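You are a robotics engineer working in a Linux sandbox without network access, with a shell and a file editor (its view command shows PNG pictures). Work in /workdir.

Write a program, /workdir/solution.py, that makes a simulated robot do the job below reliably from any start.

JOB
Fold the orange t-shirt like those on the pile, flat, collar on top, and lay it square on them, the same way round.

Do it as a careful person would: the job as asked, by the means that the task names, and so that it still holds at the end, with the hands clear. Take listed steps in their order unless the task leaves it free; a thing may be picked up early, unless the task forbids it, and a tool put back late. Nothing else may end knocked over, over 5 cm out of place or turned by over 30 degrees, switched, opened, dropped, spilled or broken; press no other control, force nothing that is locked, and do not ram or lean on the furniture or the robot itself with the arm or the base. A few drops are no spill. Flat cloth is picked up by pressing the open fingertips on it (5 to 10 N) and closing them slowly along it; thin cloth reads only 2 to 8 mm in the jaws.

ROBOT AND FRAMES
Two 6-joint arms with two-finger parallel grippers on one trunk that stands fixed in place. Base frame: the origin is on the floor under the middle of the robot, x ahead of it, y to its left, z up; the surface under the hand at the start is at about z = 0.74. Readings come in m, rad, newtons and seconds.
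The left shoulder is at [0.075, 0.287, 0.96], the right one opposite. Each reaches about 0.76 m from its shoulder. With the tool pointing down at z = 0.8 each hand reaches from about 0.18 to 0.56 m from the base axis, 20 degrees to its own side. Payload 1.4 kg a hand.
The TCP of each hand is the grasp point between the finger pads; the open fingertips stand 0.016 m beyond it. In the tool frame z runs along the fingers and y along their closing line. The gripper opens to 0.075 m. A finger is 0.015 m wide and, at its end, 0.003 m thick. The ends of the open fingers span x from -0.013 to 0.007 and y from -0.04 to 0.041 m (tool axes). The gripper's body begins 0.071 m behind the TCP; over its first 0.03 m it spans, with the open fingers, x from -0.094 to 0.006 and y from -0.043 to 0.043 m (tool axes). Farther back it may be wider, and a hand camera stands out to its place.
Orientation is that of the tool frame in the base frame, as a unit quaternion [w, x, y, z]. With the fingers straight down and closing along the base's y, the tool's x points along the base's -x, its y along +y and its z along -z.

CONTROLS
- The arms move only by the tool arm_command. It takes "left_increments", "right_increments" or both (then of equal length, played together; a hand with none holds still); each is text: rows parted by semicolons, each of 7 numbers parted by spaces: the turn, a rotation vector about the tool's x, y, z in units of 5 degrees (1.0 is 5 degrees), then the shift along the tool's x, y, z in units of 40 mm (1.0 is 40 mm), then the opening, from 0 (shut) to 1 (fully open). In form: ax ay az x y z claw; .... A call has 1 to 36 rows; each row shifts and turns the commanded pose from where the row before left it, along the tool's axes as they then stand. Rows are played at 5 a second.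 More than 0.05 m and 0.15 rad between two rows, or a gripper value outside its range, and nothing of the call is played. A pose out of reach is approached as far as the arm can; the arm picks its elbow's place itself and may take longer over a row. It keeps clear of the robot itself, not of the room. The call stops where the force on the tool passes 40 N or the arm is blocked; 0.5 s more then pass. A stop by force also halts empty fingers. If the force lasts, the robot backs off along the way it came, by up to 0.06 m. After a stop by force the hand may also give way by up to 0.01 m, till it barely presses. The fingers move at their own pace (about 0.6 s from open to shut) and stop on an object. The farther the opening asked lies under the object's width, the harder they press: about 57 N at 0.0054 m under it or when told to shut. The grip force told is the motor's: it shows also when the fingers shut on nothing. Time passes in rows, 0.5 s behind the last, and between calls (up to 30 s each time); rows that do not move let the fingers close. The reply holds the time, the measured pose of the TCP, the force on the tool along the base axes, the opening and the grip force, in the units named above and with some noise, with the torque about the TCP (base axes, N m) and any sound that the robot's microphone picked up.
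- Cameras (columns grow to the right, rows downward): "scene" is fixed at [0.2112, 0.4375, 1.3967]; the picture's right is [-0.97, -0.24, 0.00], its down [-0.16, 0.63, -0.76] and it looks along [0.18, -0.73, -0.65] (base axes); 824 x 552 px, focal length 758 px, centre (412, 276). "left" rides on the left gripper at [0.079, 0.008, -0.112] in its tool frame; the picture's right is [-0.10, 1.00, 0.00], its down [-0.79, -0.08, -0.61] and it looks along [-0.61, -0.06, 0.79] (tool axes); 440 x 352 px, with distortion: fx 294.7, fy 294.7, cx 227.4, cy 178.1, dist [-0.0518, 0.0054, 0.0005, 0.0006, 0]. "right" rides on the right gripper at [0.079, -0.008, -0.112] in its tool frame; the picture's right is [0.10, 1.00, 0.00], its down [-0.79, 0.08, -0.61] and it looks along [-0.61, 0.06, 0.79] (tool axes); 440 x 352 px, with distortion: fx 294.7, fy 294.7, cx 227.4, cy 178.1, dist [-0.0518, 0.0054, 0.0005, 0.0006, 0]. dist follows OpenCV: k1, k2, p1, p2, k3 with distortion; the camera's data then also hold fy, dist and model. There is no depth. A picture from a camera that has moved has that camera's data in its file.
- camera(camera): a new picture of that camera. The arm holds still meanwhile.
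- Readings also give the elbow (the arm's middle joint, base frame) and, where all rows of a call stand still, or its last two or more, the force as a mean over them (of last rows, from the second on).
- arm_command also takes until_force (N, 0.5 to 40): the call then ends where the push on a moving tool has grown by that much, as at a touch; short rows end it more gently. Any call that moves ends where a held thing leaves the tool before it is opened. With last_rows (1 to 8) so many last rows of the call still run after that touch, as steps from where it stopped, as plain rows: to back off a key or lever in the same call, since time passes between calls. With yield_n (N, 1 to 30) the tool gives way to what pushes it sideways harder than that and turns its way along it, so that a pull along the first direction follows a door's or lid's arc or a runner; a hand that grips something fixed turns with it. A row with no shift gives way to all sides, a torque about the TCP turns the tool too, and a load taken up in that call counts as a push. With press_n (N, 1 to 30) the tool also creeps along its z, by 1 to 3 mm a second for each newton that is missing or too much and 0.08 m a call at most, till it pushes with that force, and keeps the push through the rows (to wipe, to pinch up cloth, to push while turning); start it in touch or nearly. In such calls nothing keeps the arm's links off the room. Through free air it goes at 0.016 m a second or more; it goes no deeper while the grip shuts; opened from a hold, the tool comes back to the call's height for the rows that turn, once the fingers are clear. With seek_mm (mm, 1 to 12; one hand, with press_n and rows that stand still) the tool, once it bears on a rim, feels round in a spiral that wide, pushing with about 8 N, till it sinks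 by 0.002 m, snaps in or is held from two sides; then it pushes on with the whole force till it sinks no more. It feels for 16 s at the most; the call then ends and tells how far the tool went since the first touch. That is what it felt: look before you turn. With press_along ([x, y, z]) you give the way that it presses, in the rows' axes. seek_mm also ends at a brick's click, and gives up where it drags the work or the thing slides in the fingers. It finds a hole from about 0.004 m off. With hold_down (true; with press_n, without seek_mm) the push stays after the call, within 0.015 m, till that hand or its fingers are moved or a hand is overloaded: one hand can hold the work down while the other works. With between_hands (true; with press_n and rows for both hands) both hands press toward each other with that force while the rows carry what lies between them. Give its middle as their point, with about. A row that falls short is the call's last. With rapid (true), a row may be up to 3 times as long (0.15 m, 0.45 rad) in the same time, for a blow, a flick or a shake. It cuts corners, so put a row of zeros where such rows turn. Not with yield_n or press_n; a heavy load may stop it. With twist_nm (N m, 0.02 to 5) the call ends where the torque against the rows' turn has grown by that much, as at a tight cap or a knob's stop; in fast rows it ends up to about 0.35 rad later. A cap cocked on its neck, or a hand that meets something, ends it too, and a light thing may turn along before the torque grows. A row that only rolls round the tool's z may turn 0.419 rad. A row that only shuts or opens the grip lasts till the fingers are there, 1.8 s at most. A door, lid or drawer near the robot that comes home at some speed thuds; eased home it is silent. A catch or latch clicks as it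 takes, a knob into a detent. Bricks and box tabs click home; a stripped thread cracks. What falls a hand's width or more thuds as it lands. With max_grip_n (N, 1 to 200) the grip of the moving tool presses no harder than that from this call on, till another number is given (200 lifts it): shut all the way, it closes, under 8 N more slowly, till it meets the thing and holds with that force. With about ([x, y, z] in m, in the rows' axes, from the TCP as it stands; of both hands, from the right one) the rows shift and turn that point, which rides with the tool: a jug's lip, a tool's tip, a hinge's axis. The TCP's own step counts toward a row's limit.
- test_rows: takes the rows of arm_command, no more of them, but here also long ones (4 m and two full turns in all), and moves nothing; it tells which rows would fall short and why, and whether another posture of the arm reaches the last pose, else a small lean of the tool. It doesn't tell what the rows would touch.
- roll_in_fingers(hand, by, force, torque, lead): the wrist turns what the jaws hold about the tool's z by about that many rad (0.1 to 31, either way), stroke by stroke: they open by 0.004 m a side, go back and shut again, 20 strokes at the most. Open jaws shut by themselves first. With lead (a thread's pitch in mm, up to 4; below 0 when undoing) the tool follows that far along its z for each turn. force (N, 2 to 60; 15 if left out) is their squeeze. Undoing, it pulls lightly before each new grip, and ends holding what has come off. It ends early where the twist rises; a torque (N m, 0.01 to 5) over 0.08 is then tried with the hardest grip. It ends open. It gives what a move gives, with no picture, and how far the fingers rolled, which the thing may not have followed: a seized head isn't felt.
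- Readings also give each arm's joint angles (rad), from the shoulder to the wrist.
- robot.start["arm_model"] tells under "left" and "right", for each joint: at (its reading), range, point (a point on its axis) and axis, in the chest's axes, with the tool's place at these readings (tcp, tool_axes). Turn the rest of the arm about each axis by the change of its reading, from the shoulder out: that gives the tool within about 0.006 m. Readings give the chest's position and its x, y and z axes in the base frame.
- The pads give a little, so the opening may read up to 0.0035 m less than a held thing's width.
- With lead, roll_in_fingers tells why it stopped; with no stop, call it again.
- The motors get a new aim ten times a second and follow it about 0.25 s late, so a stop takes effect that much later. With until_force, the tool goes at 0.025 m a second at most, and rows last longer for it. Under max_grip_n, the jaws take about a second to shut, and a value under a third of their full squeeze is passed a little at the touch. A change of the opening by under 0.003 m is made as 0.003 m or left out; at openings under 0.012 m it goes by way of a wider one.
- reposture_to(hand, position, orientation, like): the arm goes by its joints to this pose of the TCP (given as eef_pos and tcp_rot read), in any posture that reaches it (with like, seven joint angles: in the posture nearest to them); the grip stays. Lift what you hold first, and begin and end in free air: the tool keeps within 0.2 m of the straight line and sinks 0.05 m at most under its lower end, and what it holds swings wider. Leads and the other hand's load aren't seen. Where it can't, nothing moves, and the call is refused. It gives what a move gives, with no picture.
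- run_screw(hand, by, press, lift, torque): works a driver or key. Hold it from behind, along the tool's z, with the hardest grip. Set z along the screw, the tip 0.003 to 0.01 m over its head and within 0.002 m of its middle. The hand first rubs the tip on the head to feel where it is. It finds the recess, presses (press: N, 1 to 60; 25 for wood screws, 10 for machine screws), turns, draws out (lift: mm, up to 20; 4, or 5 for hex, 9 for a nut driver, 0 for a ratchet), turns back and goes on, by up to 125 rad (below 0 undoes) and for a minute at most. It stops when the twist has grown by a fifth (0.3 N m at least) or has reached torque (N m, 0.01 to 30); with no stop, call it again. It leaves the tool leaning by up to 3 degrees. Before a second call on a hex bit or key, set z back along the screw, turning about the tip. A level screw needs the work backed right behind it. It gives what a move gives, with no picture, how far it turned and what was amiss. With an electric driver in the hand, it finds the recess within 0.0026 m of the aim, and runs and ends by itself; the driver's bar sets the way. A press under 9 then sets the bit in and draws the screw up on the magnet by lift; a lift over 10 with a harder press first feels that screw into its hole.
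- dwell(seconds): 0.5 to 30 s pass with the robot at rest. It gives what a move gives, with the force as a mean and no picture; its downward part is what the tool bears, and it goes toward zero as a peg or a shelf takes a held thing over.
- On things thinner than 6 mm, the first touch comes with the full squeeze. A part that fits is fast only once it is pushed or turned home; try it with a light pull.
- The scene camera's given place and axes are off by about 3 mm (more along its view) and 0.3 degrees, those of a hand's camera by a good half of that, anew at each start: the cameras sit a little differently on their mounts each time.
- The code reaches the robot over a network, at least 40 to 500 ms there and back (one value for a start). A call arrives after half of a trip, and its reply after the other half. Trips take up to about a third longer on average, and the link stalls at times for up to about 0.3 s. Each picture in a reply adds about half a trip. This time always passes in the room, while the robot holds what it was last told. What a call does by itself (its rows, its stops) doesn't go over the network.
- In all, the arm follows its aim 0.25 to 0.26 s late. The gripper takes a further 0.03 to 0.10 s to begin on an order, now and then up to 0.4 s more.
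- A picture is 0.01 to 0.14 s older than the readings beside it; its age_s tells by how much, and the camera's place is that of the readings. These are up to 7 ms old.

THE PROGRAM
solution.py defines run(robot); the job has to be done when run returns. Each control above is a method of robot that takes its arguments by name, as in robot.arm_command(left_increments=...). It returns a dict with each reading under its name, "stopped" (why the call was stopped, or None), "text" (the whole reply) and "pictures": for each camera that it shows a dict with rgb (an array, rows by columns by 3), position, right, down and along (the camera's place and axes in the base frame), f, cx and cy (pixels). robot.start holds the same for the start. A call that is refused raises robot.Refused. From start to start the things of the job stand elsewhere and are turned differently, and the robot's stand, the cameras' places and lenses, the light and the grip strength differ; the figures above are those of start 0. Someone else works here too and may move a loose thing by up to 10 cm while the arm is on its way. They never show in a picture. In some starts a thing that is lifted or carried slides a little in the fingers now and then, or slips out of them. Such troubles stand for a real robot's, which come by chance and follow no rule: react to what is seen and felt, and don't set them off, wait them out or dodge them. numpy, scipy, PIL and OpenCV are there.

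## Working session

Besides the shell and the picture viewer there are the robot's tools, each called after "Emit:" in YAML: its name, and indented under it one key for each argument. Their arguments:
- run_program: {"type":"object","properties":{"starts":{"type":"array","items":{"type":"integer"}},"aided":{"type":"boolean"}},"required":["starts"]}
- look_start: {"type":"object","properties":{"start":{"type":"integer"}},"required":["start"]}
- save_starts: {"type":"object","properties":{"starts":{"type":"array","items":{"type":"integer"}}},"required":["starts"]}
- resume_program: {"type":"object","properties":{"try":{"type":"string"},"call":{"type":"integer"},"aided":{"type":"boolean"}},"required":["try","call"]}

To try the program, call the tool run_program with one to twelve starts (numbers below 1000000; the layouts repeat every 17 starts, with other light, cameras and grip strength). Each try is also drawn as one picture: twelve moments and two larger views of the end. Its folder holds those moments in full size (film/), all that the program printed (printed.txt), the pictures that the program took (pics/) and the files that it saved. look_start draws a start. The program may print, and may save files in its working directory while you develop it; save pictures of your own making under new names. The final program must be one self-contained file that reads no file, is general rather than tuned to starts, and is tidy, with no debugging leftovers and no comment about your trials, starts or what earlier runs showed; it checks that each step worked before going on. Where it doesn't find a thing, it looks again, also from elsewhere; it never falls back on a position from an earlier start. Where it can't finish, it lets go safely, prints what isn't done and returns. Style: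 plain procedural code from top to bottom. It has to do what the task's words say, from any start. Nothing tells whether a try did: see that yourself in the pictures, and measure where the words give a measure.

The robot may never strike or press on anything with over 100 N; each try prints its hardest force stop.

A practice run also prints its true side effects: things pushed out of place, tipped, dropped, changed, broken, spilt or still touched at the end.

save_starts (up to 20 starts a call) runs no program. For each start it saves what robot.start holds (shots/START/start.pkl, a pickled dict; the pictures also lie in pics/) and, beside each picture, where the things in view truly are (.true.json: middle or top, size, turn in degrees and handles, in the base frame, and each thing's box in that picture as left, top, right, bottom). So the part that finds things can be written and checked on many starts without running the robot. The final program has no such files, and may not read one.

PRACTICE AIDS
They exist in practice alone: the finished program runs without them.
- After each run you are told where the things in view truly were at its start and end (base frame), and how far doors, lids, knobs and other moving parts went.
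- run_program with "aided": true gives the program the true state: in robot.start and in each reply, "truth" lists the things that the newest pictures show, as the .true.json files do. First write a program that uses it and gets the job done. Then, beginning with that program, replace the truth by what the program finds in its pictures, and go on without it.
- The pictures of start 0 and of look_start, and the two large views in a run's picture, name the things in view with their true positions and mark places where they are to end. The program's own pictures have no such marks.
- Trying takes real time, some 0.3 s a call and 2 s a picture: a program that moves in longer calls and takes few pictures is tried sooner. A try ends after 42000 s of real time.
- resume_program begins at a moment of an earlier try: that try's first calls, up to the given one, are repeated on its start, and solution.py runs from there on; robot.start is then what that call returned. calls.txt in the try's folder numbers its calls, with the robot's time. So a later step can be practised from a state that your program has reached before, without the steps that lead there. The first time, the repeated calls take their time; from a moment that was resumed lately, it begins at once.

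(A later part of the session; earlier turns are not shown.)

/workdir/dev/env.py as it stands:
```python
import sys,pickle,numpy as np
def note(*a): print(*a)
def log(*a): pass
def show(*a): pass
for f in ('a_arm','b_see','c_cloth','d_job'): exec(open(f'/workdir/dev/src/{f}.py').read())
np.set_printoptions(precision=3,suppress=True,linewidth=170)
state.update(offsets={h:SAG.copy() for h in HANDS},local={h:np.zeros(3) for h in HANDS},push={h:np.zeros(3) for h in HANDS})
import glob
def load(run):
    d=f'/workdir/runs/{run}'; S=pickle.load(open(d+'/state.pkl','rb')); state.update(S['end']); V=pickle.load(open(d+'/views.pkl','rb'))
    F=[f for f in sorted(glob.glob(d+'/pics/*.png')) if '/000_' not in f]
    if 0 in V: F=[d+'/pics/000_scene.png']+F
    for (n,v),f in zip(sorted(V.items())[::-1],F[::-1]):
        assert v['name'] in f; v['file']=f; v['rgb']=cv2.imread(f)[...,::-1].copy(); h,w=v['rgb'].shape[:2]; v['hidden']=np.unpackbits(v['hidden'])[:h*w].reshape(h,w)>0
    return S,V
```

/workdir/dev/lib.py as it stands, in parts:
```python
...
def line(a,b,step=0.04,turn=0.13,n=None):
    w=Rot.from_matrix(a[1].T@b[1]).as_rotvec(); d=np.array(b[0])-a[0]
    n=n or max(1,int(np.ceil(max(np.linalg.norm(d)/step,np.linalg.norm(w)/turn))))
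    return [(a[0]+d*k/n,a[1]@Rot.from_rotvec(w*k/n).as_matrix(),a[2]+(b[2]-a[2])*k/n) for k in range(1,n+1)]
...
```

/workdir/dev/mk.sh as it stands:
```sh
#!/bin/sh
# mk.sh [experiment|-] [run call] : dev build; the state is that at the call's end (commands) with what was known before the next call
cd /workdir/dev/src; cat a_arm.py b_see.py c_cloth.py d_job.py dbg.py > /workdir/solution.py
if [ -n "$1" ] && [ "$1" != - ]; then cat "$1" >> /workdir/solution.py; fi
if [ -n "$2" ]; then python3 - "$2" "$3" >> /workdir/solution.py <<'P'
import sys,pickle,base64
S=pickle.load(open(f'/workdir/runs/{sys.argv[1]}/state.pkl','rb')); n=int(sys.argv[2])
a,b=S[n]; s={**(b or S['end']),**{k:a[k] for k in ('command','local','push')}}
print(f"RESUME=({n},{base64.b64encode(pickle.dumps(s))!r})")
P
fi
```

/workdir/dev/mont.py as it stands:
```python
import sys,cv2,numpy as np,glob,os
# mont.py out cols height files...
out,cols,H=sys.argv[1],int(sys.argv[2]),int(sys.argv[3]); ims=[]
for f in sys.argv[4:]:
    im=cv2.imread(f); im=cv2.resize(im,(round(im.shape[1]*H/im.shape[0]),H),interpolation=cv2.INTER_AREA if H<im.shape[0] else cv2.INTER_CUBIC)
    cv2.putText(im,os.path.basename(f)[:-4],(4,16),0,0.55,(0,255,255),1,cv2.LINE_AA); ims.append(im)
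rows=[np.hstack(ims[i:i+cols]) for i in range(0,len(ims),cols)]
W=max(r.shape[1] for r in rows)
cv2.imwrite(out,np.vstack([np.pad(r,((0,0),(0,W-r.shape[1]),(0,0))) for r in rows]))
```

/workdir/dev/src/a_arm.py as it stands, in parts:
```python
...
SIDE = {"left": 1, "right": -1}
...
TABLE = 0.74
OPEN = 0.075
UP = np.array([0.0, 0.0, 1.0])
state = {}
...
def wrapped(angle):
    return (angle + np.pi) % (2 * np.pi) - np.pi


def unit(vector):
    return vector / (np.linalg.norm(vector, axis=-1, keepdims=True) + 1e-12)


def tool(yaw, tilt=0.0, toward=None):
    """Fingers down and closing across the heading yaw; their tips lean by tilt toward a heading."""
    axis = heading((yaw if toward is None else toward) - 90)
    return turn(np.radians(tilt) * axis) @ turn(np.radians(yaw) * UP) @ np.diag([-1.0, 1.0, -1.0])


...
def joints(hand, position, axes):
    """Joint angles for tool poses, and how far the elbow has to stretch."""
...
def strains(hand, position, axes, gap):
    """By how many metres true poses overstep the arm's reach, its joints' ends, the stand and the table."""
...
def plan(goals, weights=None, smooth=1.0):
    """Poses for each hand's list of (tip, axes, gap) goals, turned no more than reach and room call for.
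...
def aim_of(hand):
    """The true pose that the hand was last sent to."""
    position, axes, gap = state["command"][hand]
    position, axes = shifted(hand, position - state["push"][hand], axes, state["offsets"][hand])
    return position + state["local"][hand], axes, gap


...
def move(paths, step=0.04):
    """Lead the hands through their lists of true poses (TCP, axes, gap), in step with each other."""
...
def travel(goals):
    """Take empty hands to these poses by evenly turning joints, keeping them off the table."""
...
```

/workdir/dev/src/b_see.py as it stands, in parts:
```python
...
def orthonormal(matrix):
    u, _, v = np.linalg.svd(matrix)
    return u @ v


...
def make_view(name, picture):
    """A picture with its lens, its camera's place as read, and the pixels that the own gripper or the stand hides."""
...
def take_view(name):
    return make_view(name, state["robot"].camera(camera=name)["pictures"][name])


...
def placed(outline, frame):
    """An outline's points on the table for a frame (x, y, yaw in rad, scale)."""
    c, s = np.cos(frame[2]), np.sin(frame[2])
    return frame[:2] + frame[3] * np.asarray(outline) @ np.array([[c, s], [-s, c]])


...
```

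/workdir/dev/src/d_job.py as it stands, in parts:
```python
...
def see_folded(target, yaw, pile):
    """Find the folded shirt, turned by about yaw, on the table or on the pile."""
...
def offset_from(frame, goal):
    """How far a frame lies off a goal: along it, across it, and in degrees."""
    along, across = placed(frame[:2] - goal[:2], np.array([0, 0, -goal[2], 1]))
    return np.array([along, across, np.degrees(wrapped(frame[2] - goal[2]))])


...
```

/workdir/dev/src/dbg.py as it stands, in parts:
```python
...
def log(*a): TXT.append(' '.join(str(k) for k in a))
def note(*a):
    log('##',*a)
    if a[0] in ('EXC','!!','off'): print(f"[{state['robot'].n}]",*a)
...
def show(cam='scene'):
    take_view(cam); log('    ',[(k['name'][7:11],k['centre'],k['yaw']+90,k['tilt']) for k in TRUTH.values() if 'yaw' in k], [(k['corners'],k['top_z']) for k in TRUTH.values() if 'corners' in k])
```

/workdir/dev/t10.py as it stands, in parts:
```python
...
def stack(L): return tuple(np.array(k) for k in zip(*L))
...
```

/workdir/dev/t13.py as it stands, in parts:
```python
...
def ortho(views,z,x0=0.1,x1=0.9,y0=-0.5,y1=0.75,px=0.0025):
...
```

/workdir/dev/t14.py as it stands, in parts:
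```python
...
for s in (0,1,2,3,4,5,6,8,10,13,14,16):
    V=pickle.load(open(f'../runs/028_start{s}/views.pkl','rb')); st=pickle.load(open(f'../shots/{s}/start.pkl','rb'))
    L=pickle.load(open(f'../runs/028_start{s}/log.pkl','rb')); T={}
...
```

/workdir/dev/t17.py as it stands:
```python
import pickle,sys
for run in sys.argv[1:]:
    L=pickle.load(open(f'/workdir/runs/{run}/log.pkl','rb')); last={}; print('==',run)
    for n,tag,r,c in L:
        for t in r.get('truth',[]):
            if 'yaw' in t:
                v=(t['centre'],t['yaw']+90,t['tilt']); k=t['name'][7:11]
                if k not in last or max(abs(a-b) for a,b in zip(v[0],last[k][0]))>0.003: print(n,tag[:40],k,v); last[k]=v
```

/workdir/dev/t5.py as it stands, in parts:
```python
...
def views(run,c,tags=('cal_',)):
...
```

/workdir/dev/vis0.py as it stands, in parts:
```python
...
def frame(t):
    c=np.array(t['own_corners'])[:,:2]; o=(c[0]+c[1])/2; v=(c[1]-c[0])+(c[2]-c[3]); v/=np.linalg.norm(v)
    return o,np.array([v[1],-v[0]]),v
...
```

View /tmp/a.png

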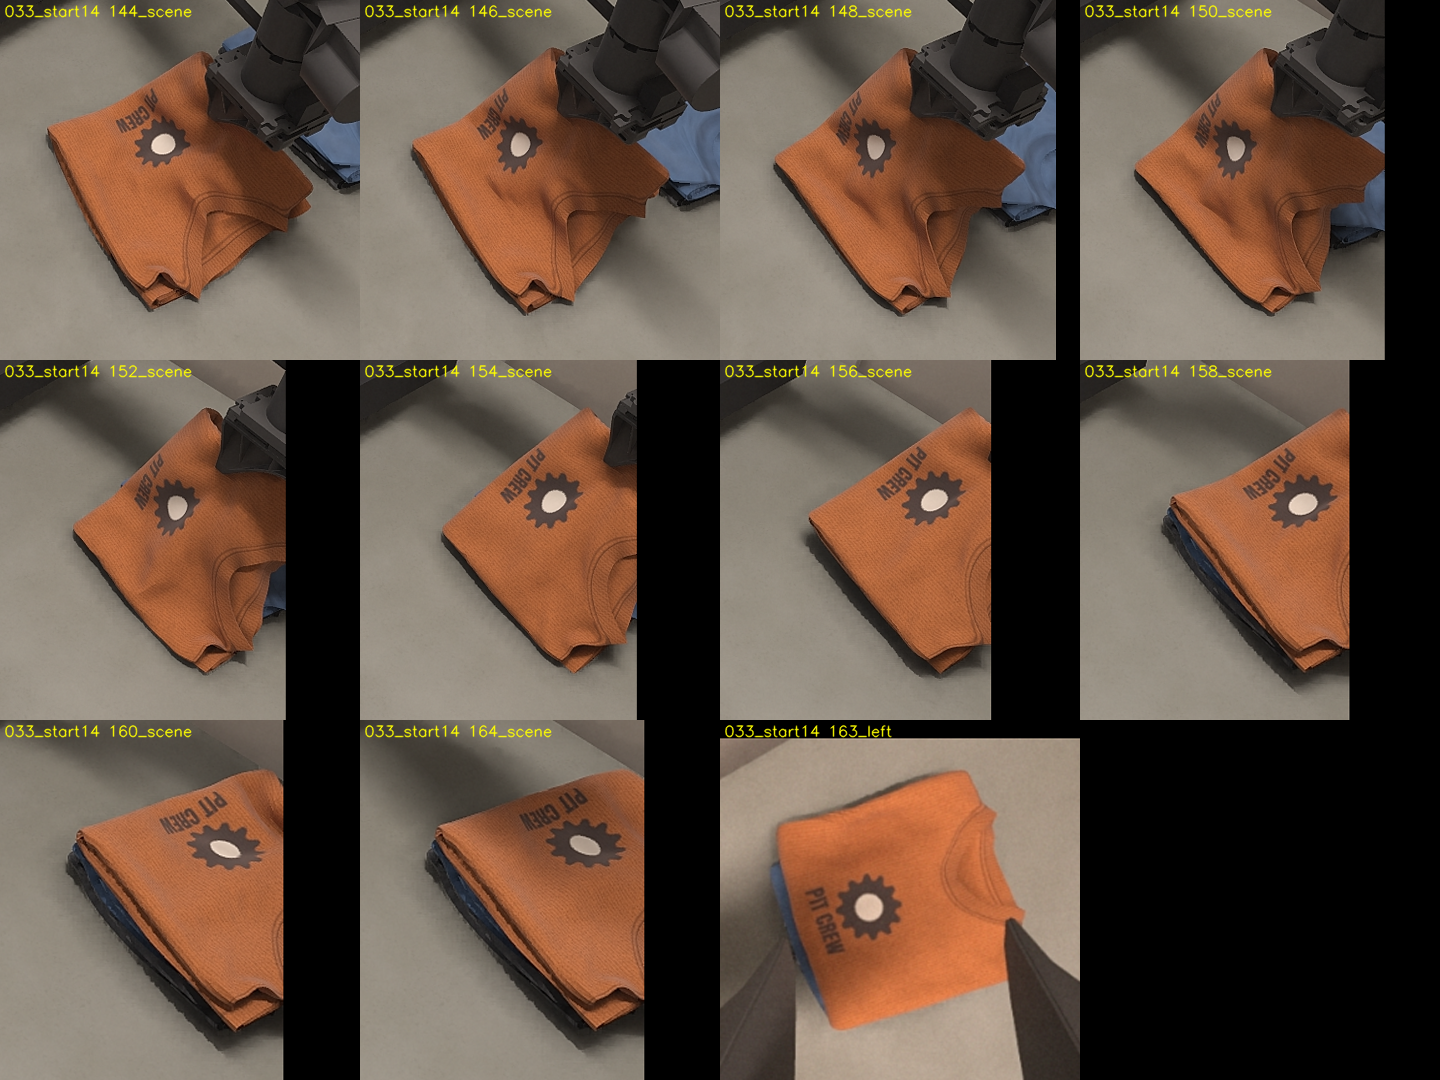

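```bash
cd /workdir/dev; cat >> src/dbg.py <<'P'
def inspect(frame,hand='left',z=0.79,dirs=(0,60,120,180,270)):
    mount = orthonormal(np.array([[-0.1 * SIDE[hand], 1, 0], [-0.79, -0.08 * SIDE[hand], -0.61],[-0.61, -0.06 * SIDE[hand], 0.79]]).T)
    for d in dirs:
        dd,el,r,roll=(a.ravel() for a in np.meshgrid(np.radians(d+np.degrees(frame[2])+np.arange(-30,31,10)),np.radians(np.arange(15,56,5)),[0.24,0.28,0.32],np.radians(np.arange(0,360,15))))
        off=np.c_[np.cos(dd)*np.cos(el),np.sin(dd)*np.cos(el),np.sin(el)]; cam=np.r_[frame[:2],z]+r[:,None]*off; along=-off
        down=unit(-UP+along*along[:,2:]); down=down*np.cos(roll)[:,None]+np.cross(along,down)*np.sin(roll)[:,None]
        axes=np.stack([np.cross(down,along),down,along],-1)@mount.T; places=cam-axes@np.array([0.079,0.008*SIDE[hand],-0.112])
        f,b=strains(hand,places,axes,OPEN); ang=joints(hand,places,axes)[0]
        good=(f<-0.004).all(1)&(np.abs(ang[:,3:])<[1.42,1.4,1.93]).all(1)&(places[:,0]>0.2)&((b[0][...,2]-b[1]).min(1)>0.84)&((b[0][...,1]+b[1]).max(1)<max(0.62,frame[1]+0.2))
        if not good.any(): log('no inspect',d); continue
        k=np.where(good,-el-0.5*np.abs(wrapped(dd-np.radians(d)-frame[2]))-0.1*np.abs(wrapped(roll)),-99).argmax()
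        p,R,g=aim_of(hand)
        travel({hand:(np.r_[frame[:2]-[0.05,0],1.0],tool(0,20),OPEN)}); travel({hand:(places[k],axes[k],OPEN)}); take_view(hand)
P
cat > src/x16.py <<'P'
def job():
    pile=state['pile']; yaw=np.degrees(pile['frame'][2])
    def goal(across, height, gap=0.0):
        return np.r_[placed([-0.005, across], pile["frame"]), TABLE + height], tool(yaw), gap
    a=aim_of('left')
    way=[(-0.2, 0.05),(-0.205, 0.09),(-0.2, 0.125),(-0.18, 0.15),(-0.14, 0.16),(-0.08, 0.16),(-0.03, 0.16),(0.02,0.155),(0.055, 0.13),(0.076,0.09),(0.088,0.06),(0.088,0.06)]
    move({'left':[(a[0]+0.024*UP,a[1],0.0)]+plan({'left':[goal(*p) for p in way]})['left']},0.03)
    move(plan({"left": [goal(0.109, height+0.041, 0.045) for height in (0.019, 0.024, 0.05, 0.1)]}), 0.03)
    s=see_folded(pile['seen at'],pile['frame'][2],pile); note('off',offset_from(s['frame'],pile['frame']),s['outline'][2]*2); show()
    inspect(pile['frame'])
P
./mk.sh x16.py 031_start14 109
```

```text
(no output)
```

Emit:
resume_program:
  try: "031_start14"
  call: 109
  aided: true

```text
start 14: the program ran to its end; ended at 286 s after 17 calls; force stops 0; side effects: none; picture: runs/034_start14/film.png
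truly, at the start (base frame, m): orange t-shirt middle [0.443, -0.125, 0.742], its own corners (two of the hem, then the upper outer ends) [[0.194, -0.322, 0.742], [0.173, 0.043, 0.743], [0.554, 0.157, 0.743], [0.585, -0.391, 0.743]], the middle of its top edge [0.667, -0.112, 0.742], 100% lying open; folded blue t-shirt middle [0.461, 0.351, 0.771], turned -99.0 degrees; folded grey t-shirt middle [0.462, 0.345, 0.75], turned -100.0 degrees
truly, at the end (base frame, m): orange t-shirt middle [0.475, 0.352, 0.79], its own corners (two of the hem, then the upper outer ends) [[0.57, 0.381, 0.783], [0.577, 0.292, 0.781], [0.518, 0.368, 0.8], [0.464, 0.34, 0.786]], the middle of its top edge [0.586, 0.338, 0.787], 26% lying open; folded grey t-shirt middle [0.461, 0.368, 0.75], turned -95.0 degrees; folded blue t-shirt middle [0.458, 0.385, 0.771], turned -91.0 degrees
[113] off [0.013 0.008 2.379] [0.224 0.209]
[121] !! ['the left forearm leant on something, up to 9 N']
```

```bash
cd /workdir/dev; python3 t17.py 034_start14; python3 mont.py /tmp/a.png 3 400 $(ls ../runs/034_start14/pics/*left.png | tail -6)  $(ls ../runs/034_start14/pics/*scene.png | tail -1); tail -25 ../runs/034_start14/log.txt | cut -c1-200
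```

```text
== 034_start14
110  blue ([0.458, 0.385, 0.771], -1.0, 0)
110  grey ([0.461, 0.368, 0.75], -5.0, 0)
[110]  t=252.6 w=109 n=24 l tip=[0.473 0.433 0.798] err=[ 2. -2. -7.] F=[-3. -2.  1.] gap=0.0085 gf=32
[111]  t=254.5 w=129 n=5 l tip=[0.482 0.458 0.873] err=[  7.   3. -13.] F=[ 0. -0. -1.] gap=0.0455 gf=0
[112] travel<look_at<see_folded t=258.5 w=131 n=14 l tip=[0.415 0.36  1.079] err=[ -4.   2. -12.] F=[ 1. -0.  1.] gap=0.075 gf=0
[113] look_at<see_folded camera {'camera': 'left'} w=132
## fit folded [0.486 0.353] -6.7 [-0.01   0.001 -0.004] 0.83
## off [0.013 0.008 2.379] [0.224 0.209]
[114] show camera {'camera': 'scene'} w=133
     [('blue', [0.458, 0.385, 0.771], -1.0, 0), ('grey', [0.461, 0.368, 0.75], -5.0, 0)] [([[0.571, 0.24, 0.75], [0.593, 0.437, 0.803], [0.396, 0.473, 0.784], [0.351, 0.264, 0.786]], 0.822)]
no inspect 0
[115] travel<inspect t=263.7 w=135 n=15 l tip=[0.418 0.357 0.973] err=[-2.  6. -8.] F=[ 0. -0.  1.] gap=0.075 gf=0
[116] travel<inspect t=267.6 w=137 n=14 l tip=[0.496 0.411 0.84 ] err=[ 3. -1. -8.] F=[-5. -2.  0.] gap=0.075 gf=0
[117] inspect camera {'camera': 'left'} w=138
[118] travel<inspect t=271.9 w=140 n=14 l tip=[0.418 0.357 0.972] err=[ -2.   6. -10.] F=[2. 0. 1.] gap=0.075 gf=0
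[119] travel<inspect t=274.9 w=142 n=10 l tip=[0.378 0.462 0.847] err=[ -3. -13.  -4.] F=[-2. -9.  2.] gap=0.075 gf=0
[120] inspect camera {'camera': 'left'} w=143
[121] travel<inspect t=278.4 w=144 n=10 l tip=[0.419 0.353 0.974] err=[-2.  3. -8.] F=[3. 1. 1.] gap=0.075 gf=0
## !! ['the left forearm leant on something, up to 9 N']
[122] travel<inspect t=280.0 w=145 n=4 l tip=[0.304 0.38  0.832] err=[-10.  -1. -15.] F=[ 1.  1. -1.] gap=0.075 gf=0
[123] inspect camera {'camera': 'left'} w=146
[124] travel<inspect t=282.4 w=147 n=4 l tip=[0.427 0.359 0.973] err=[ 5.  8. -8.] F=[-2. -0. -1.] gap=0.075 gf=0
[125] travel<inspect t=285.3 w=149 n=10 l tip=[0.413 0.205 0.841] err=[-3. -0. -6.] F=[0. 1. 1.] gap=0.075 gf=0
[126] inspect camera {'camera': 'left'} w=149
```

View /tmp/a.png

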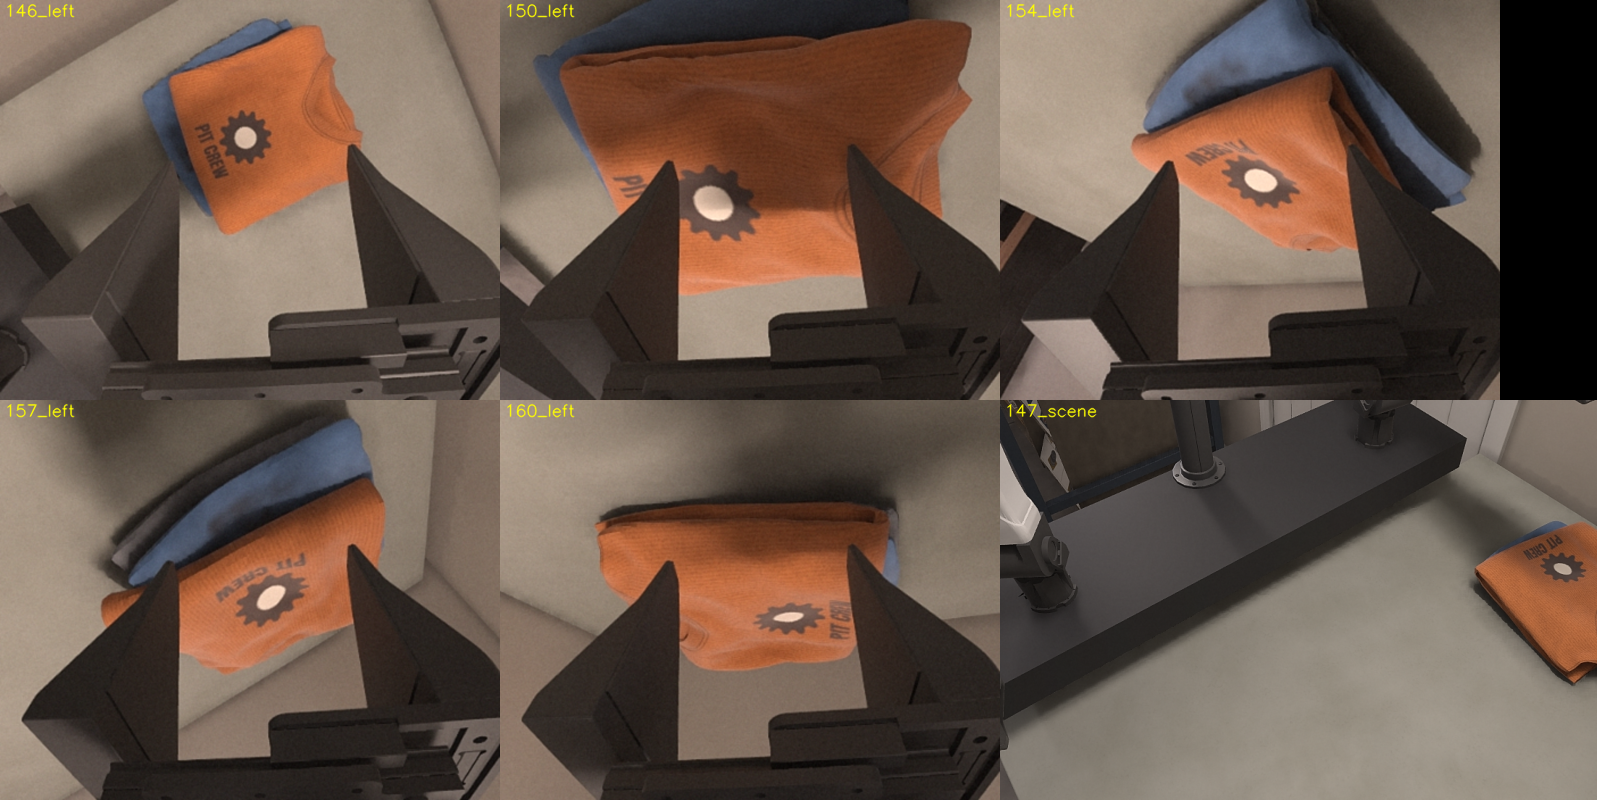

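```bash
cd /workdir/runs; for r in 013 014 015 016 017 018 019 020 021 022; do echo "=== $r"; python3 - <<P
s=open('${r}_start15/solution.py').read(); i=s.rfind('def job('); print(s[i:].split('RESUME')[0][:1500])
P
done 2>&1 | cut -c1-220 | head -150
```

```text
=== 013
def job():
    hand='left'
    frame=state['frame'].copy(); frame[:2]=placed([0.24,0],frame); frame[3]=1
    frame,s=np.array([0.3189,0.0025,-0.0138,1]),np.zeros(8)
    state['stack']=frame,s
    yaw=np.degrees(frame[2]); fold=(s[0]+s[6])/2; mid=(s[1]-s[7])/2; deep=0.035
    g=plan_pinch(hand,placed([fold+deep,mid],frame),heading(yaw),yaw-90,0.075,3)
    travel({hand:over(g)}); move({hand:hover(g,0.05)})
    make_up_lag(hand)
    pinch([g]); move({hand:[pinch_pose(g,TABLE,0.0)]})
    take_view(hand); take_view('scene')
    up=[(np.r_[placed([fold+deep+a,mid],frame),TABLE+z],tool(yaw-90),0.0) for a,z in ((0.002,0.03),(0.01,0.08),(0.025,0.13),(0.04,0.18),(0.055,0.22),(0.06,0.25))]
    move({hand:[pose_near(hand,*k) for k in up]},0.03) or 1/0; take_view('scene')
    P=np.array([0.515,0.451,np.radians(18),1]); py=18; top=0.781
    L=0.235-deep+0.005
    a=up[-1][0]; b=np.r_[placed([0.122,0],P),top+L+0.03]
    path=[(a+(b-a)*f,tool(yaw-90+(py+90-yaw+90)*min(1,f*1.2),45*f,py),0.0) for f in np.linspace(0,1,16)[1:]]
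    move({hand:[pose_near(hand,*k) for k in path]},0.03) or 1/0; take_view('scene')
    way=[(0.115,L-0.005),(0.09,L-0.025),(0.05,L-0.06),(0.0,L-0.11),(-0.04,0.045),(-0.07,0.02)]
    goals=[(np.r_[placed([x,0],P),top+z],tool(py+90,45+3*k,py),0.0) for k,(x,z) in enumerate(way)]
    move({hand:[pose_near(hand,*k) for k in goals[:3]]},0.025); take_view('scene')
    move({hand:[pose_near(hand,*k) for k in goals[3:]]},0.025); take_view('scene'); take_view(hand)
    tip,axes,_=
=== 014
def job():
    hand='left'
    P=np.array([0.515,0.451,np.radians(18),1]); py=18
    print(truth(state['robot'].camera(camera='scene')))
    axes=tool(py+90)   # camera side leads toward -y
    def at(across,z): return pose_near(hand,np.r_[placed([0,across],P),z],axes,OPEN)
    travel({hand:at(0.15,0.85)}); move({hand:[at(0.15,0.8),at(0.15,0.752)]}); show(); take_view(hand)
    move({hand:[at(y,0.752) for y in (0.12,0.09,0.06)]},0.02); show(); take_view(hand)
    move({hand:[at(y,0.752) for y in (0.03,0.0,-0.03)]},0.02); show()
    move({hand:[at(0.0,0.76),at(0.0,0.86)]}); show()

=== 015
def job():
    hand='left'
    def at(x,y,yaw,z): return pose_near(hand,np.array([x,y,z]),tool(yaw),OPEN)
    A=np.array([0.515,0.451,18]); B=np.array([0.42,0.25,0])
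    travel({hand:at(*A,0.85)}); move({hand:[at(*A,0.8)]*2}); make_up_lag(hand)
    move({hand:[at(*A,z) for z in (0.79,0.78,0.772)]}); show(); take_view(hand)
    for f0,f1 in ((0,0.3),(0.3,1)):
        move({hand:[at(*(A+(B-A)*f),0.772) for f in np.linspace(f0,f1,5)[1:]]},0.02); show()
    move({hand:[at(*B,0.8),at(*B,0.86)]}); show()

=== 016
def job():
    frame=np.array([0.3189,0.0025,-0.0138,1]); yaw=np.degrees(frame[2]); deep=0.042
    along={'right':0.027,'left':0.207}
    G=plan_pinches({h:(placed([along[h],0.103-deep],frame),yaw-90) for h in HANDS},0.068)
    O=over(G,0.09)
    travel({'left':O['left'],'right':pose_near('right',np.array([0.3,-0.15,0.85]),tool(0),0.068)})
    move({'right':[O['right']]}) or 1/0
    move({h:hover(G[h],0.05) for h in HANDS}) or 1/0
    for h in HANDS: make_up_lag(h)
    pinch(G); move({h:[pinch_pose(G[h],TABLE,0.0)] for h in HANDS})
    for h in HANDS: take_view(h)
    L=0.207-deep
    up=[(0.002,0.03),(0.01,0.07),(0.03,0.12),(0.06,0.16),(0.07,0.2),(0.06,0.245)]
    move(pp(plan({h:[(np.r_[placed([along[h],0.103-deep-a],frame),TABLE+z],tool(yaw),0.0) for a,z in up] for h in HANDS})),0.03) or 1/0
    show()
    P=np.array([0.431,0.269,np.radians(-1),1]); py=-1; top=0.781
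    def goal(h,y,z,t): return np.r_[placed([along[h]-0.118,y],P),top+z],tool(py,t,py+90),0.0
    way=[(-0.2,0.205,10),(-0.1,0.205,25),(0.0,0.2,40),(0.07,0.19,50),(0.1,L+0.015,50)]
    move(pp(plan({h:[goal(h,*w) for w in way] for h in HANDS})),0.03) or 1/0
    show()
    way=[(0.1,L-0.005,50),(0.07,L-0.022,48),(0.03,L-0.055,45),(-0.01,L-0.095,42),(-0.045,0.04,40),(-0.066,0.016,40)]
    move(pp(plan({h:[goal(h,*w) for w in way[:3]] for h in HANDS})),0.025) or 1/0
    show()
    move(pp(plan({h:[goal(h,*w) for w in way[3:]] for h in HANDS})),0.025) or 1/0
    show()
    out=[(-0.066,0.02,40),(-0.066,0.02,40),(-0.
=== 017
def job():
    hand='left'
    frame=np.array([0.3189,0.0025,-0.0138,1]); yaw=np.degrees(frame[2]); deep=0.064
    G=plan_pinches({hand:(placed([deep,0],frame),yaw-0.01)},0.075); g=G[hand]
    travel(over(G)); move({hand:hover(g,0.05)}); make_up_lag(hand)
    pinch(G); move({hand:[pinch_pose(g,TABLE,0.0)]})
    take_view(hand)
    up=[(np.r_[placed([deep+a,0],frame),TABLE+z],tool(yaw-90),0.0) for a,z in ((0.002,0.03),(0.01,0.08),(0.025,0.13),(0.04,0.18),(0.055,0.22),(0.06,0.235))]
    move(plan({hand:up}),0.03) or 1/0; show()
    P=np.array([0.515,0.451,np.radians(18),1]); py=18; top=0.781
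    L=0.235-deep+0.005
    a=up[-1][0]; b=np.r_[placed([0.122,0],P),top+L+0.03]
    path=[(a+(b-a)*f,tool(yaw-90+(py+90-yaw+90)*min(1,f*1.2),35*f,py),0.0) for f in np.linspace(0,1,16)[1:]]
    move(plan({hand:path},(1,3,1)),0.03) or 1/0; show()
    way=[(0.115,L-0.005),(0.09,L-0.025),(0.05,L-0.06),(0.0,L-0.11),(-0.04,0.04),(-0.062,0.016)]
    goals=[(np.r_[placed([x,0],P),top+z],tool(py+90,40+5*k,py),0.0) for k,(x,z) in enumerate(way)]
    move(plan({hand:goals[:3]}),0.025); show()
    move(plan({hand:goals[3:]}),0.025); show(); take_view(hand)
    tip,axes,_=goals[-1]
    out=[(tip-heading(py)*d+UP*z,axes,0.03) for d,z in ((0,-0.005),(0,-0.005),(0.03,-0.005),(0.06,-0.005),(0.11,0.0),(0.11,0.1))]
    move(plan({hand:out}),0.025)
    look_at(hand,P[:2]); show()

=== 018
def job():
    hand='left'
    def at(x,y,yaw,z): return pose_near(hand,np.array([x,y,z]),tool(yaw),OPEN)
    A=np.array([0.515,0.451,70]); B=np.array([0.42,0.33,-20])
    travel({hand:at(*A,0.9)}); move({hand:[at(*A,0.84)]*2}); make_up_lag(hand)
    move({hand:[at(*A,z) for z in (0.81,0.79,0.775)]}); show(); take_view(hand)
    for f0,f1 in ((0,0.3),(0.3,1)):
        move({hand:[at(*(A+(B-A)*f),0.775) for f in np.linspace(f0,f1,5)[1:]]},0.025); show()
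    take_view(hand)
    move({hand:[at(*B,0.82),at(*B,0.88)]}); show()

=== 019
def job():
    hand='left'
    frame=np.array([0.3189,0.0025,-0.0138,1]); yaw=np.degrees(frame[2]); deep=0.042
    G=plan_pinches({hand:(placed([0.11,0.103-deep],frame),yaw-90)},0.07); g=G[hand]
    travel(over(G,0.09)); move({hand:hover(g,0.05)}); make_up_lag(hand)
    pinch(G); move({hand:[pinch_pose(g,TABLE,0.0)]})
    take_view(hand)
    P=np.array([0.515,0.451,np.radians(18),1]); py=18
    def goal(p,z,y): return np.r_[p,z],tool(y),0.0
    a=g['spot']; b=placed([0,-0.2],P)
    move(plan({hand:[goal(a+(b-a)*f,0.755,yaw+(py-yaw)*f) for f in np.linspace(0,1,8)]}),0.03) or 1/0; show()
    way=[(-0.18,0.785),(-0.16,0.81),(-0.13,0.825),(-0.1,0.825),(-0.07,0.82)]
    move(plan({hand:[goal(placed([0,y],P),z,py) for y,z in way]}),0.03) or 1/0; show()
    way=[(-0.04,0.81),(-0.01,0.8)]
    move(plan({hand:[goal(placed([0,y],P),z,py) for y,z in way]}),0.03) or 1/0; show()
    way=[(0.02,0.795),(0.05,0.793),(0.075,0.79)]
    move(plan({hand:[goal(placed([0,y],P),z,py) for y,z in way]}),0.03) or 1/0; show()
    out=[(np.r_[placed([0,y],P),z],tool(py),g) for y,z,g in ((0.075,0.795,0.0),(0.095,0.795,0.045),(0.095,0.8,0.045),(0.1,0.83,0.045),(0.1,0.88,0.045))]
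    move(plan({hand:out}),0.03)
    look_at(hand,P[:2]); show()

=== 020
def job():
    hand='left'
    frame=np.array([0.3189,0.0025,-0.0138,1]); yaw=np.degrees(frame[2]); deep=0.042
    G=plan_pinches({hand:(placed([0.105,-0.103+deep],frame),yaw+90)},0.07); g=G[hand]
    travel(over(G,0.09)); move({hand:hover(g,0.05)}); make_up_lag(hand)
    pinch(G); move({hand:[pinch_pose(g,TABLE,0.0)]})
    take_view(hand)
    P=np.array([0.515,0.451,np.radians(18),1]); py=18
    def goal(p,z,y,t=0): return np.r_[p,z],tool(y,t,y-90),0.0
    way=[(-0.061,0.02,-10),(-0.045,0.065,-20),(-0.01,0.105,-20),(0.04,0.135,-10),(0.09,0.145,0)]
    move(plan({hand:[goal(placed([0.105,y],frame),TABLE+z,yaw,t) for y,z,t in way]}),0.03) or 1/0; show()
    way=[(0.14,0.135,10),(0.19,0.115,20),(0.23,0.095,25)]
    move(plan({hand:[goal(placed([0.105,y],frame),TABLE+z,yaw,t) for y,z,t in way]}),0.03) or 1/0; show()
    a=placed([0.105,0.23],frame); b=placed([-0.01,-0.13],P)
    move(plan({hand:[goal(a+(b-a)*f,0.83,yaw+(py-yaw)*f,25) for f in np.linspace(0,1,5)[1:]]}),0.03) or 1/0; show()
    way=[(-0.1,0.83),(-0.05,0.825),(0.0,0.815),(0.05,0.808),(0.08,0.805)]
    move(plan({hand:[goal(placed([-0.01,y],P),z,py,25) for y,z in way]}),0.03) or 1/0; show(); take_view(hand)
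```

```bash
cd /workdir/dev; python3 mont.py /tmp/a.png 4 300 $(ls ../runs/013_start15/pics/*scene.png | tail -6) $(ls ../runs/017_start15/pics/*scene.png | tail -5) $(ls ../runs/017_start15/pics/*left.png | tail -1)
```

```text
(no output)
```

View /tmp/a.png

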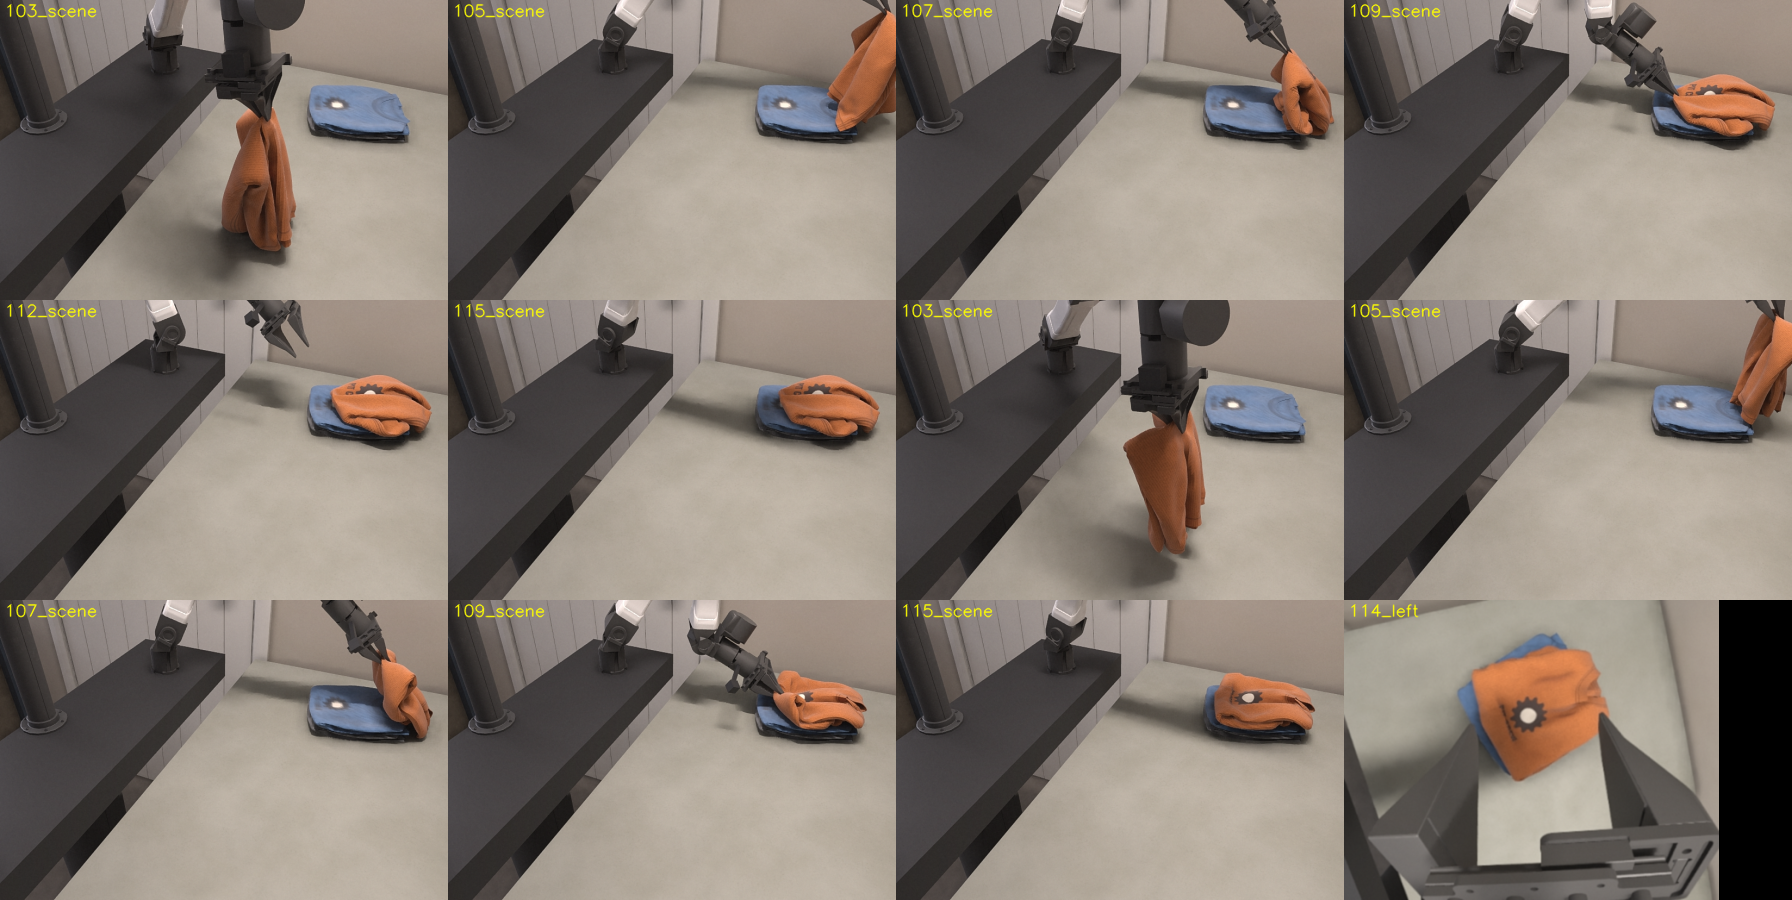

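```bash
cd /workdir/dev; cat t13.py; cat fake.py
```

```text
from env import *
def ortho(views,z,x0=0.1,x1=0.9,y0=-0.5,y1=0.75,px=0.0025):
    G=np.stack(np.meshgrid(np.arange(x1,x0,-px),np.arange(y1,y0,-px),indexing='ij'),-1); P=np.concatenate([G,np.full((*G.shape[:2],1),z)],-1)
    out=np.zeros((*G.shape[:2],3),'u1'); best=np.zeros(G.shape[:2])
    for v in views:
        pose=camera_pose(v); pix=project(v,P,pose).astype('f4')
        im=cv2.remap(v['rgb'],pix[...,0],pix[...,1],cv2.INTER_LINEAR); ok=cv2.remap((~v['hidden']).astype('u1'),pix[...,0],pix[...,1],cv2.INTER_NEAREST)>0
        q=ok*(unit(P-pose[0])@pose[1][:,2]>0.6)*(1.5+unit(P-pose[0])@-UP)
        out[q>best]=im[q>best]; best=np.maximum(best,q)
    for x in np.arange(0.2,0.9,0.1): cv2.line(out,(0,round((x1-x)/px)),(8,round((x1-x)/px)),(255,255,0))
    cv2.line(out,(0,round((x1-0.2)/px)),(999,round((x1-0.2)/px)),(255,255,0)); cv2.line(out,(round(y1/px),0),(round(y1/px),999),(255,255,0))
    return out
if __name__=='__main__':
  ims=[]
  for s in (0,1,2,3,4,5,6,8,10,13,14,16):
    V=pickle.load(open(f'../runs/028_start{s}/views.pkl','rb')); S=pickle.load(open(f'../runs/028_start{s}/state.pkl','rb'))['end']; state.update(S)
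    im=ortho(V[1:],0.742); cv2.putText(im,str(s),(4,16),0,0.6,(255,255,0),1); ims.append(im)
  cv2.imwrite('/tmp/m.png',np.vstack([np.hstack(ims[i:i+3]) for i in range(0,12,3)])[...,::-1])
# dry run: a stand-in robot that follows commands exactly and draws ideal results, to catch crashes, bad rows and collisions
import sys,os,pickle,numpy as np,cv2
from scipy.spatial.transform import Rotation as Rot
sys.path.insert(0,'/workdir/dev'); from vis0 import truths,project,frame
def RR(q): return Rot.from_quat([*q[1:],q[0]]).as_matrix()
PILES={0:(.383,.349,-5),1:(.422,.395,-4),2:(.388,.411,29),3:(.501,.345,-6),4:(.45,.527,3),5:(.362,.375,0),6:(.526,.375,-25),7:(.435,.427,1),8:(.303,.45,14),9:(.503,.432,22),10:(.535,.381,-18),11:(.399,.404,21),12:(.442,.472,-1),13:(.427,.36,-27),14:(.461,.351,-9),15:(.515,.451,18),16:(.356,.334,-8)}
class Fake:
    Refused=RuntimeError; fake=1
    def __init__(s,i,G):
        s.G=G; s.start=pickle.load(open(f'/workdir/shots/{i}/start.pkl','rb')); s.T=truths(i); s.c={}; s.start['truth']=[]; s.r=dict(s.start); s.r['text']='t: 0'; s.r['pictures']={}
        o,u,v=frame(s.T['orange t-shirt']); s.frame=np.r_[o[:2],np.arctan2(u[1],u[0]),1]; s.form='flat'; s.z=0; p=PILES[i]; s.pile=np.array([p[0],p[1],np.radians(p[2]),1]); s.worst={}
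        s.pose={h:(np.array(s.r[h+'_eef_pos']),RR(s.r[h+'_tcp_rot']),0.075) for h in ('left','right')}
    def arm_command(s,**k):
        r=dict(s.r); r['stopped']=None; G=s.G
        rows={h:k[h+'_increments'].split(';') for h in ('left','right') if h+'_increments' in k}; n=len(next(iter(rows.values()))); assert n<=36 and all(len(v)==n for v in rows.values())
        for j in range(n):
            for h in rows:
                a=np.array(rows[h][j].split(),float); assert np.linalg.norm(a[:3])*np.radians(5)<0.1501 and np.linalg.norm(a[3:6])*0.04<0.0501 and 0<=a[6]<=1,(h,a)
                p,R,_=s.pose[h]; s.pose[h]=(p+R@a[3:6]*0.04,R@Rot.from_rotvec(np.radians(a[:3]*5)).as_matrix(),a[6]*0.075)
            keep=G['state']['local'],G['state']['offsets']; G['state']['local']={h:np.zeros(3) for h in s.pose}; G['state']['offsets']={h:np.zeros(6) for h in s.pose}
            F={h:G['strains'](h,*s.pose[h]) for h in s.pose}; G['state']['local'],G['state']['offsets']=keep
            for key,val in (('arms',G['overlaps'](F['left'][1],F['right'][1]).max()),*[(f'r{q}',max(F[h][0][q] for h in F)) for q in range(6)],('stand',max(F[h][0][6:28].max() for h in F)),('wall',(F['left'][1][0][:,1]+F['left'][1][1]).max()-0.68)):
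                if val>s.worst.get(key,(-9,))[0]: s.worst[key]=(round(float(val),3),G['state']['robot'].n+1 if hasattr(G['state']['robot'],'n') else 0)
        for h in rows:
            p,R,g=s.pose[h]; low=G['tip_of']((p,R,g))[2]; p=p+[0,0,max(0,0.743-low)]; q=Rot.from_matrix(R).as_quat(); r[h+'_eef_pos']=list(p); r[h+'_tcp_rot']=[q[3],*q[:3]]; r[h+'_finger_gap']=max(0.004,g)
        r['t']+=0.2*n+0.7; s.r=r; return r
    def camera(s,camera):
        p=dict(s.start['pictures'][camera]); G=s.G
        if camera!='scene':
            P0,R0,P1,R1=np.array(s.start[camera+'_eef_pos']),RR(s.start[camera+'_tcp_rot']),np.array(s.r[camera+'_eef_pos']),RR(s.r[camera+'_tcp_rot']); Q=R1@R0.T
            p['position']=P1+Q@(p['position']-P0)
            for k in ('right','down','along'): p[k]=Q@p[k]
        im=np.full(p['rgb'].shape,140,'u1'); f,sp,z=G['FORMS'][s.form]; a=np.linspace(0,6.28,12)
        for O,fr,z,c in ((G['folded_outline'](np.array([-.008,-.003,.015])),s.pile,0.773,(70,100,150)),(np.c_[np.cos(a),np.sin(a)]*.028-[.052,0],s.pile,0.78,(60,60,60)),(f(np.zeros(len(sp))),s.frame,z+s.z,(220,120,60))):
            O=np.vstack([np.linspace(a,b,20) for a,b in zip(O,np.roll(O,-1,0))]); W=np.c_[G['placed'](O,fr),np.full(len(O),z)]
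            ok=(W-p['position'])@p['along']>0.45*np.linalg.norm(W-p['position'],axis=1)
            if ok.sum()>2: cv2.fillPoly(im,[np.clip(project(p,W[ok]),-5000,5000).astype('i4')],c)
        p['rgb']=im; return {'pictures':{camera:p}}
def dry(i,quiet):
    G={'__name__':'sol'}
    if quiet: G['print']=lambda *a: (print(*a) if 'EXC' in str(a) or 'ot done' in str(a) or 'rying' in str(a) else None)
    exec(compile(open('/workdir/solution.py').read(),'solution.py','exec'),G); f=Fake(i,G); G['SAG'][:]=0
    def hook(name,after):
        if name not in G: return
        g=G[name]
        def w(*a): r=g(*a); after(*a); return r
        G[name]=w
    def side(shirt,side,*a): f.form='half' if side>0 else 'strip'; f.frame=np.r_[f.frame[:3],1]-[0.008,0,0,0]
    def half(shirt): f.form='folded'; f.frame=np.r_[G['placed']([0.12,0],f.frame),f.frame[2]+np.pi,1]
    def slid(a,b,*c): f.frame=b+(b-a)*[0,0,0,0]+([0.02,0,0.1,0] if abs(G['wrapped'](b[2]-a[2]))>1 else 0)
    def on(*a): f.frame=f.pile+[0,-0.02,0,0]; f.z=0.041
    hook('slide_strip',lambda fr:setattr(f,'frame',np.r_[np.clip(f.frame[0],0.18,0.214),f.frame[1:]])); hook('fold_side',side); hook('fold_in_half',half); hook('slide_folded',slid); hook('draw_on_pile',on); hook('nudge',lambda *a:setattr(f,'frame',f.pile.copy()))
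    g=G['work_frame']
    fs=G['fold_side']
    def fs2(shirt,side,goal,*a): fs(shirt,side,goal,*a); f.frame=np.r_[goal[:3],1]-[0.008,0,0,0]
    G['fold_side']=fs2
    os.chdir('/tmp')
    try: G['run'](f)
    except Exception:
        if not quiet: raise
    print(i,f.form,f"t={f.r['t']:.0f}",{k:v for k,v in f.worst.items() if v[0]>0.003})
if __name__=='__main__':
    L=[int(a) for a in sys.argv[1:]] or range(17)
    for i in L: dry(i,len(L)>1)
```

```bash
cd /workdir/dev; python3 - <<'P'
from t13 import *
import types
ims=[]
for s in range(17):
    st=pickle.load(open(f'../shots/{s}/start.pkl','rb')); state['reply']=st
    V=[make_view(n,p) for n,p in st['pictures'].items()]
    try:
        V+=pickle.load(open(f'../runs/028_start{s}/views.pkl','rb'))[1:]
    except Exception as e: pass
    im=ortho(V,0.742,0.1,1.1,-0.3,0.8,0.004); cv2.putText(im,str(s),(4,16),0,0.6,(255,255,0),1); cv2.line(im,(0,round(0.25/0.004)),(999,round(0.25/0.004)),(255,0,0)); ims.append(im)
ims.append(ims[0]*0)
cv2.imwrite('/tmp/m.png',np.vstack([np.hstack(ims[i:i+6]) for i in range(0,18,6)])[...,::-1])
P
```

```text
(no output)
```

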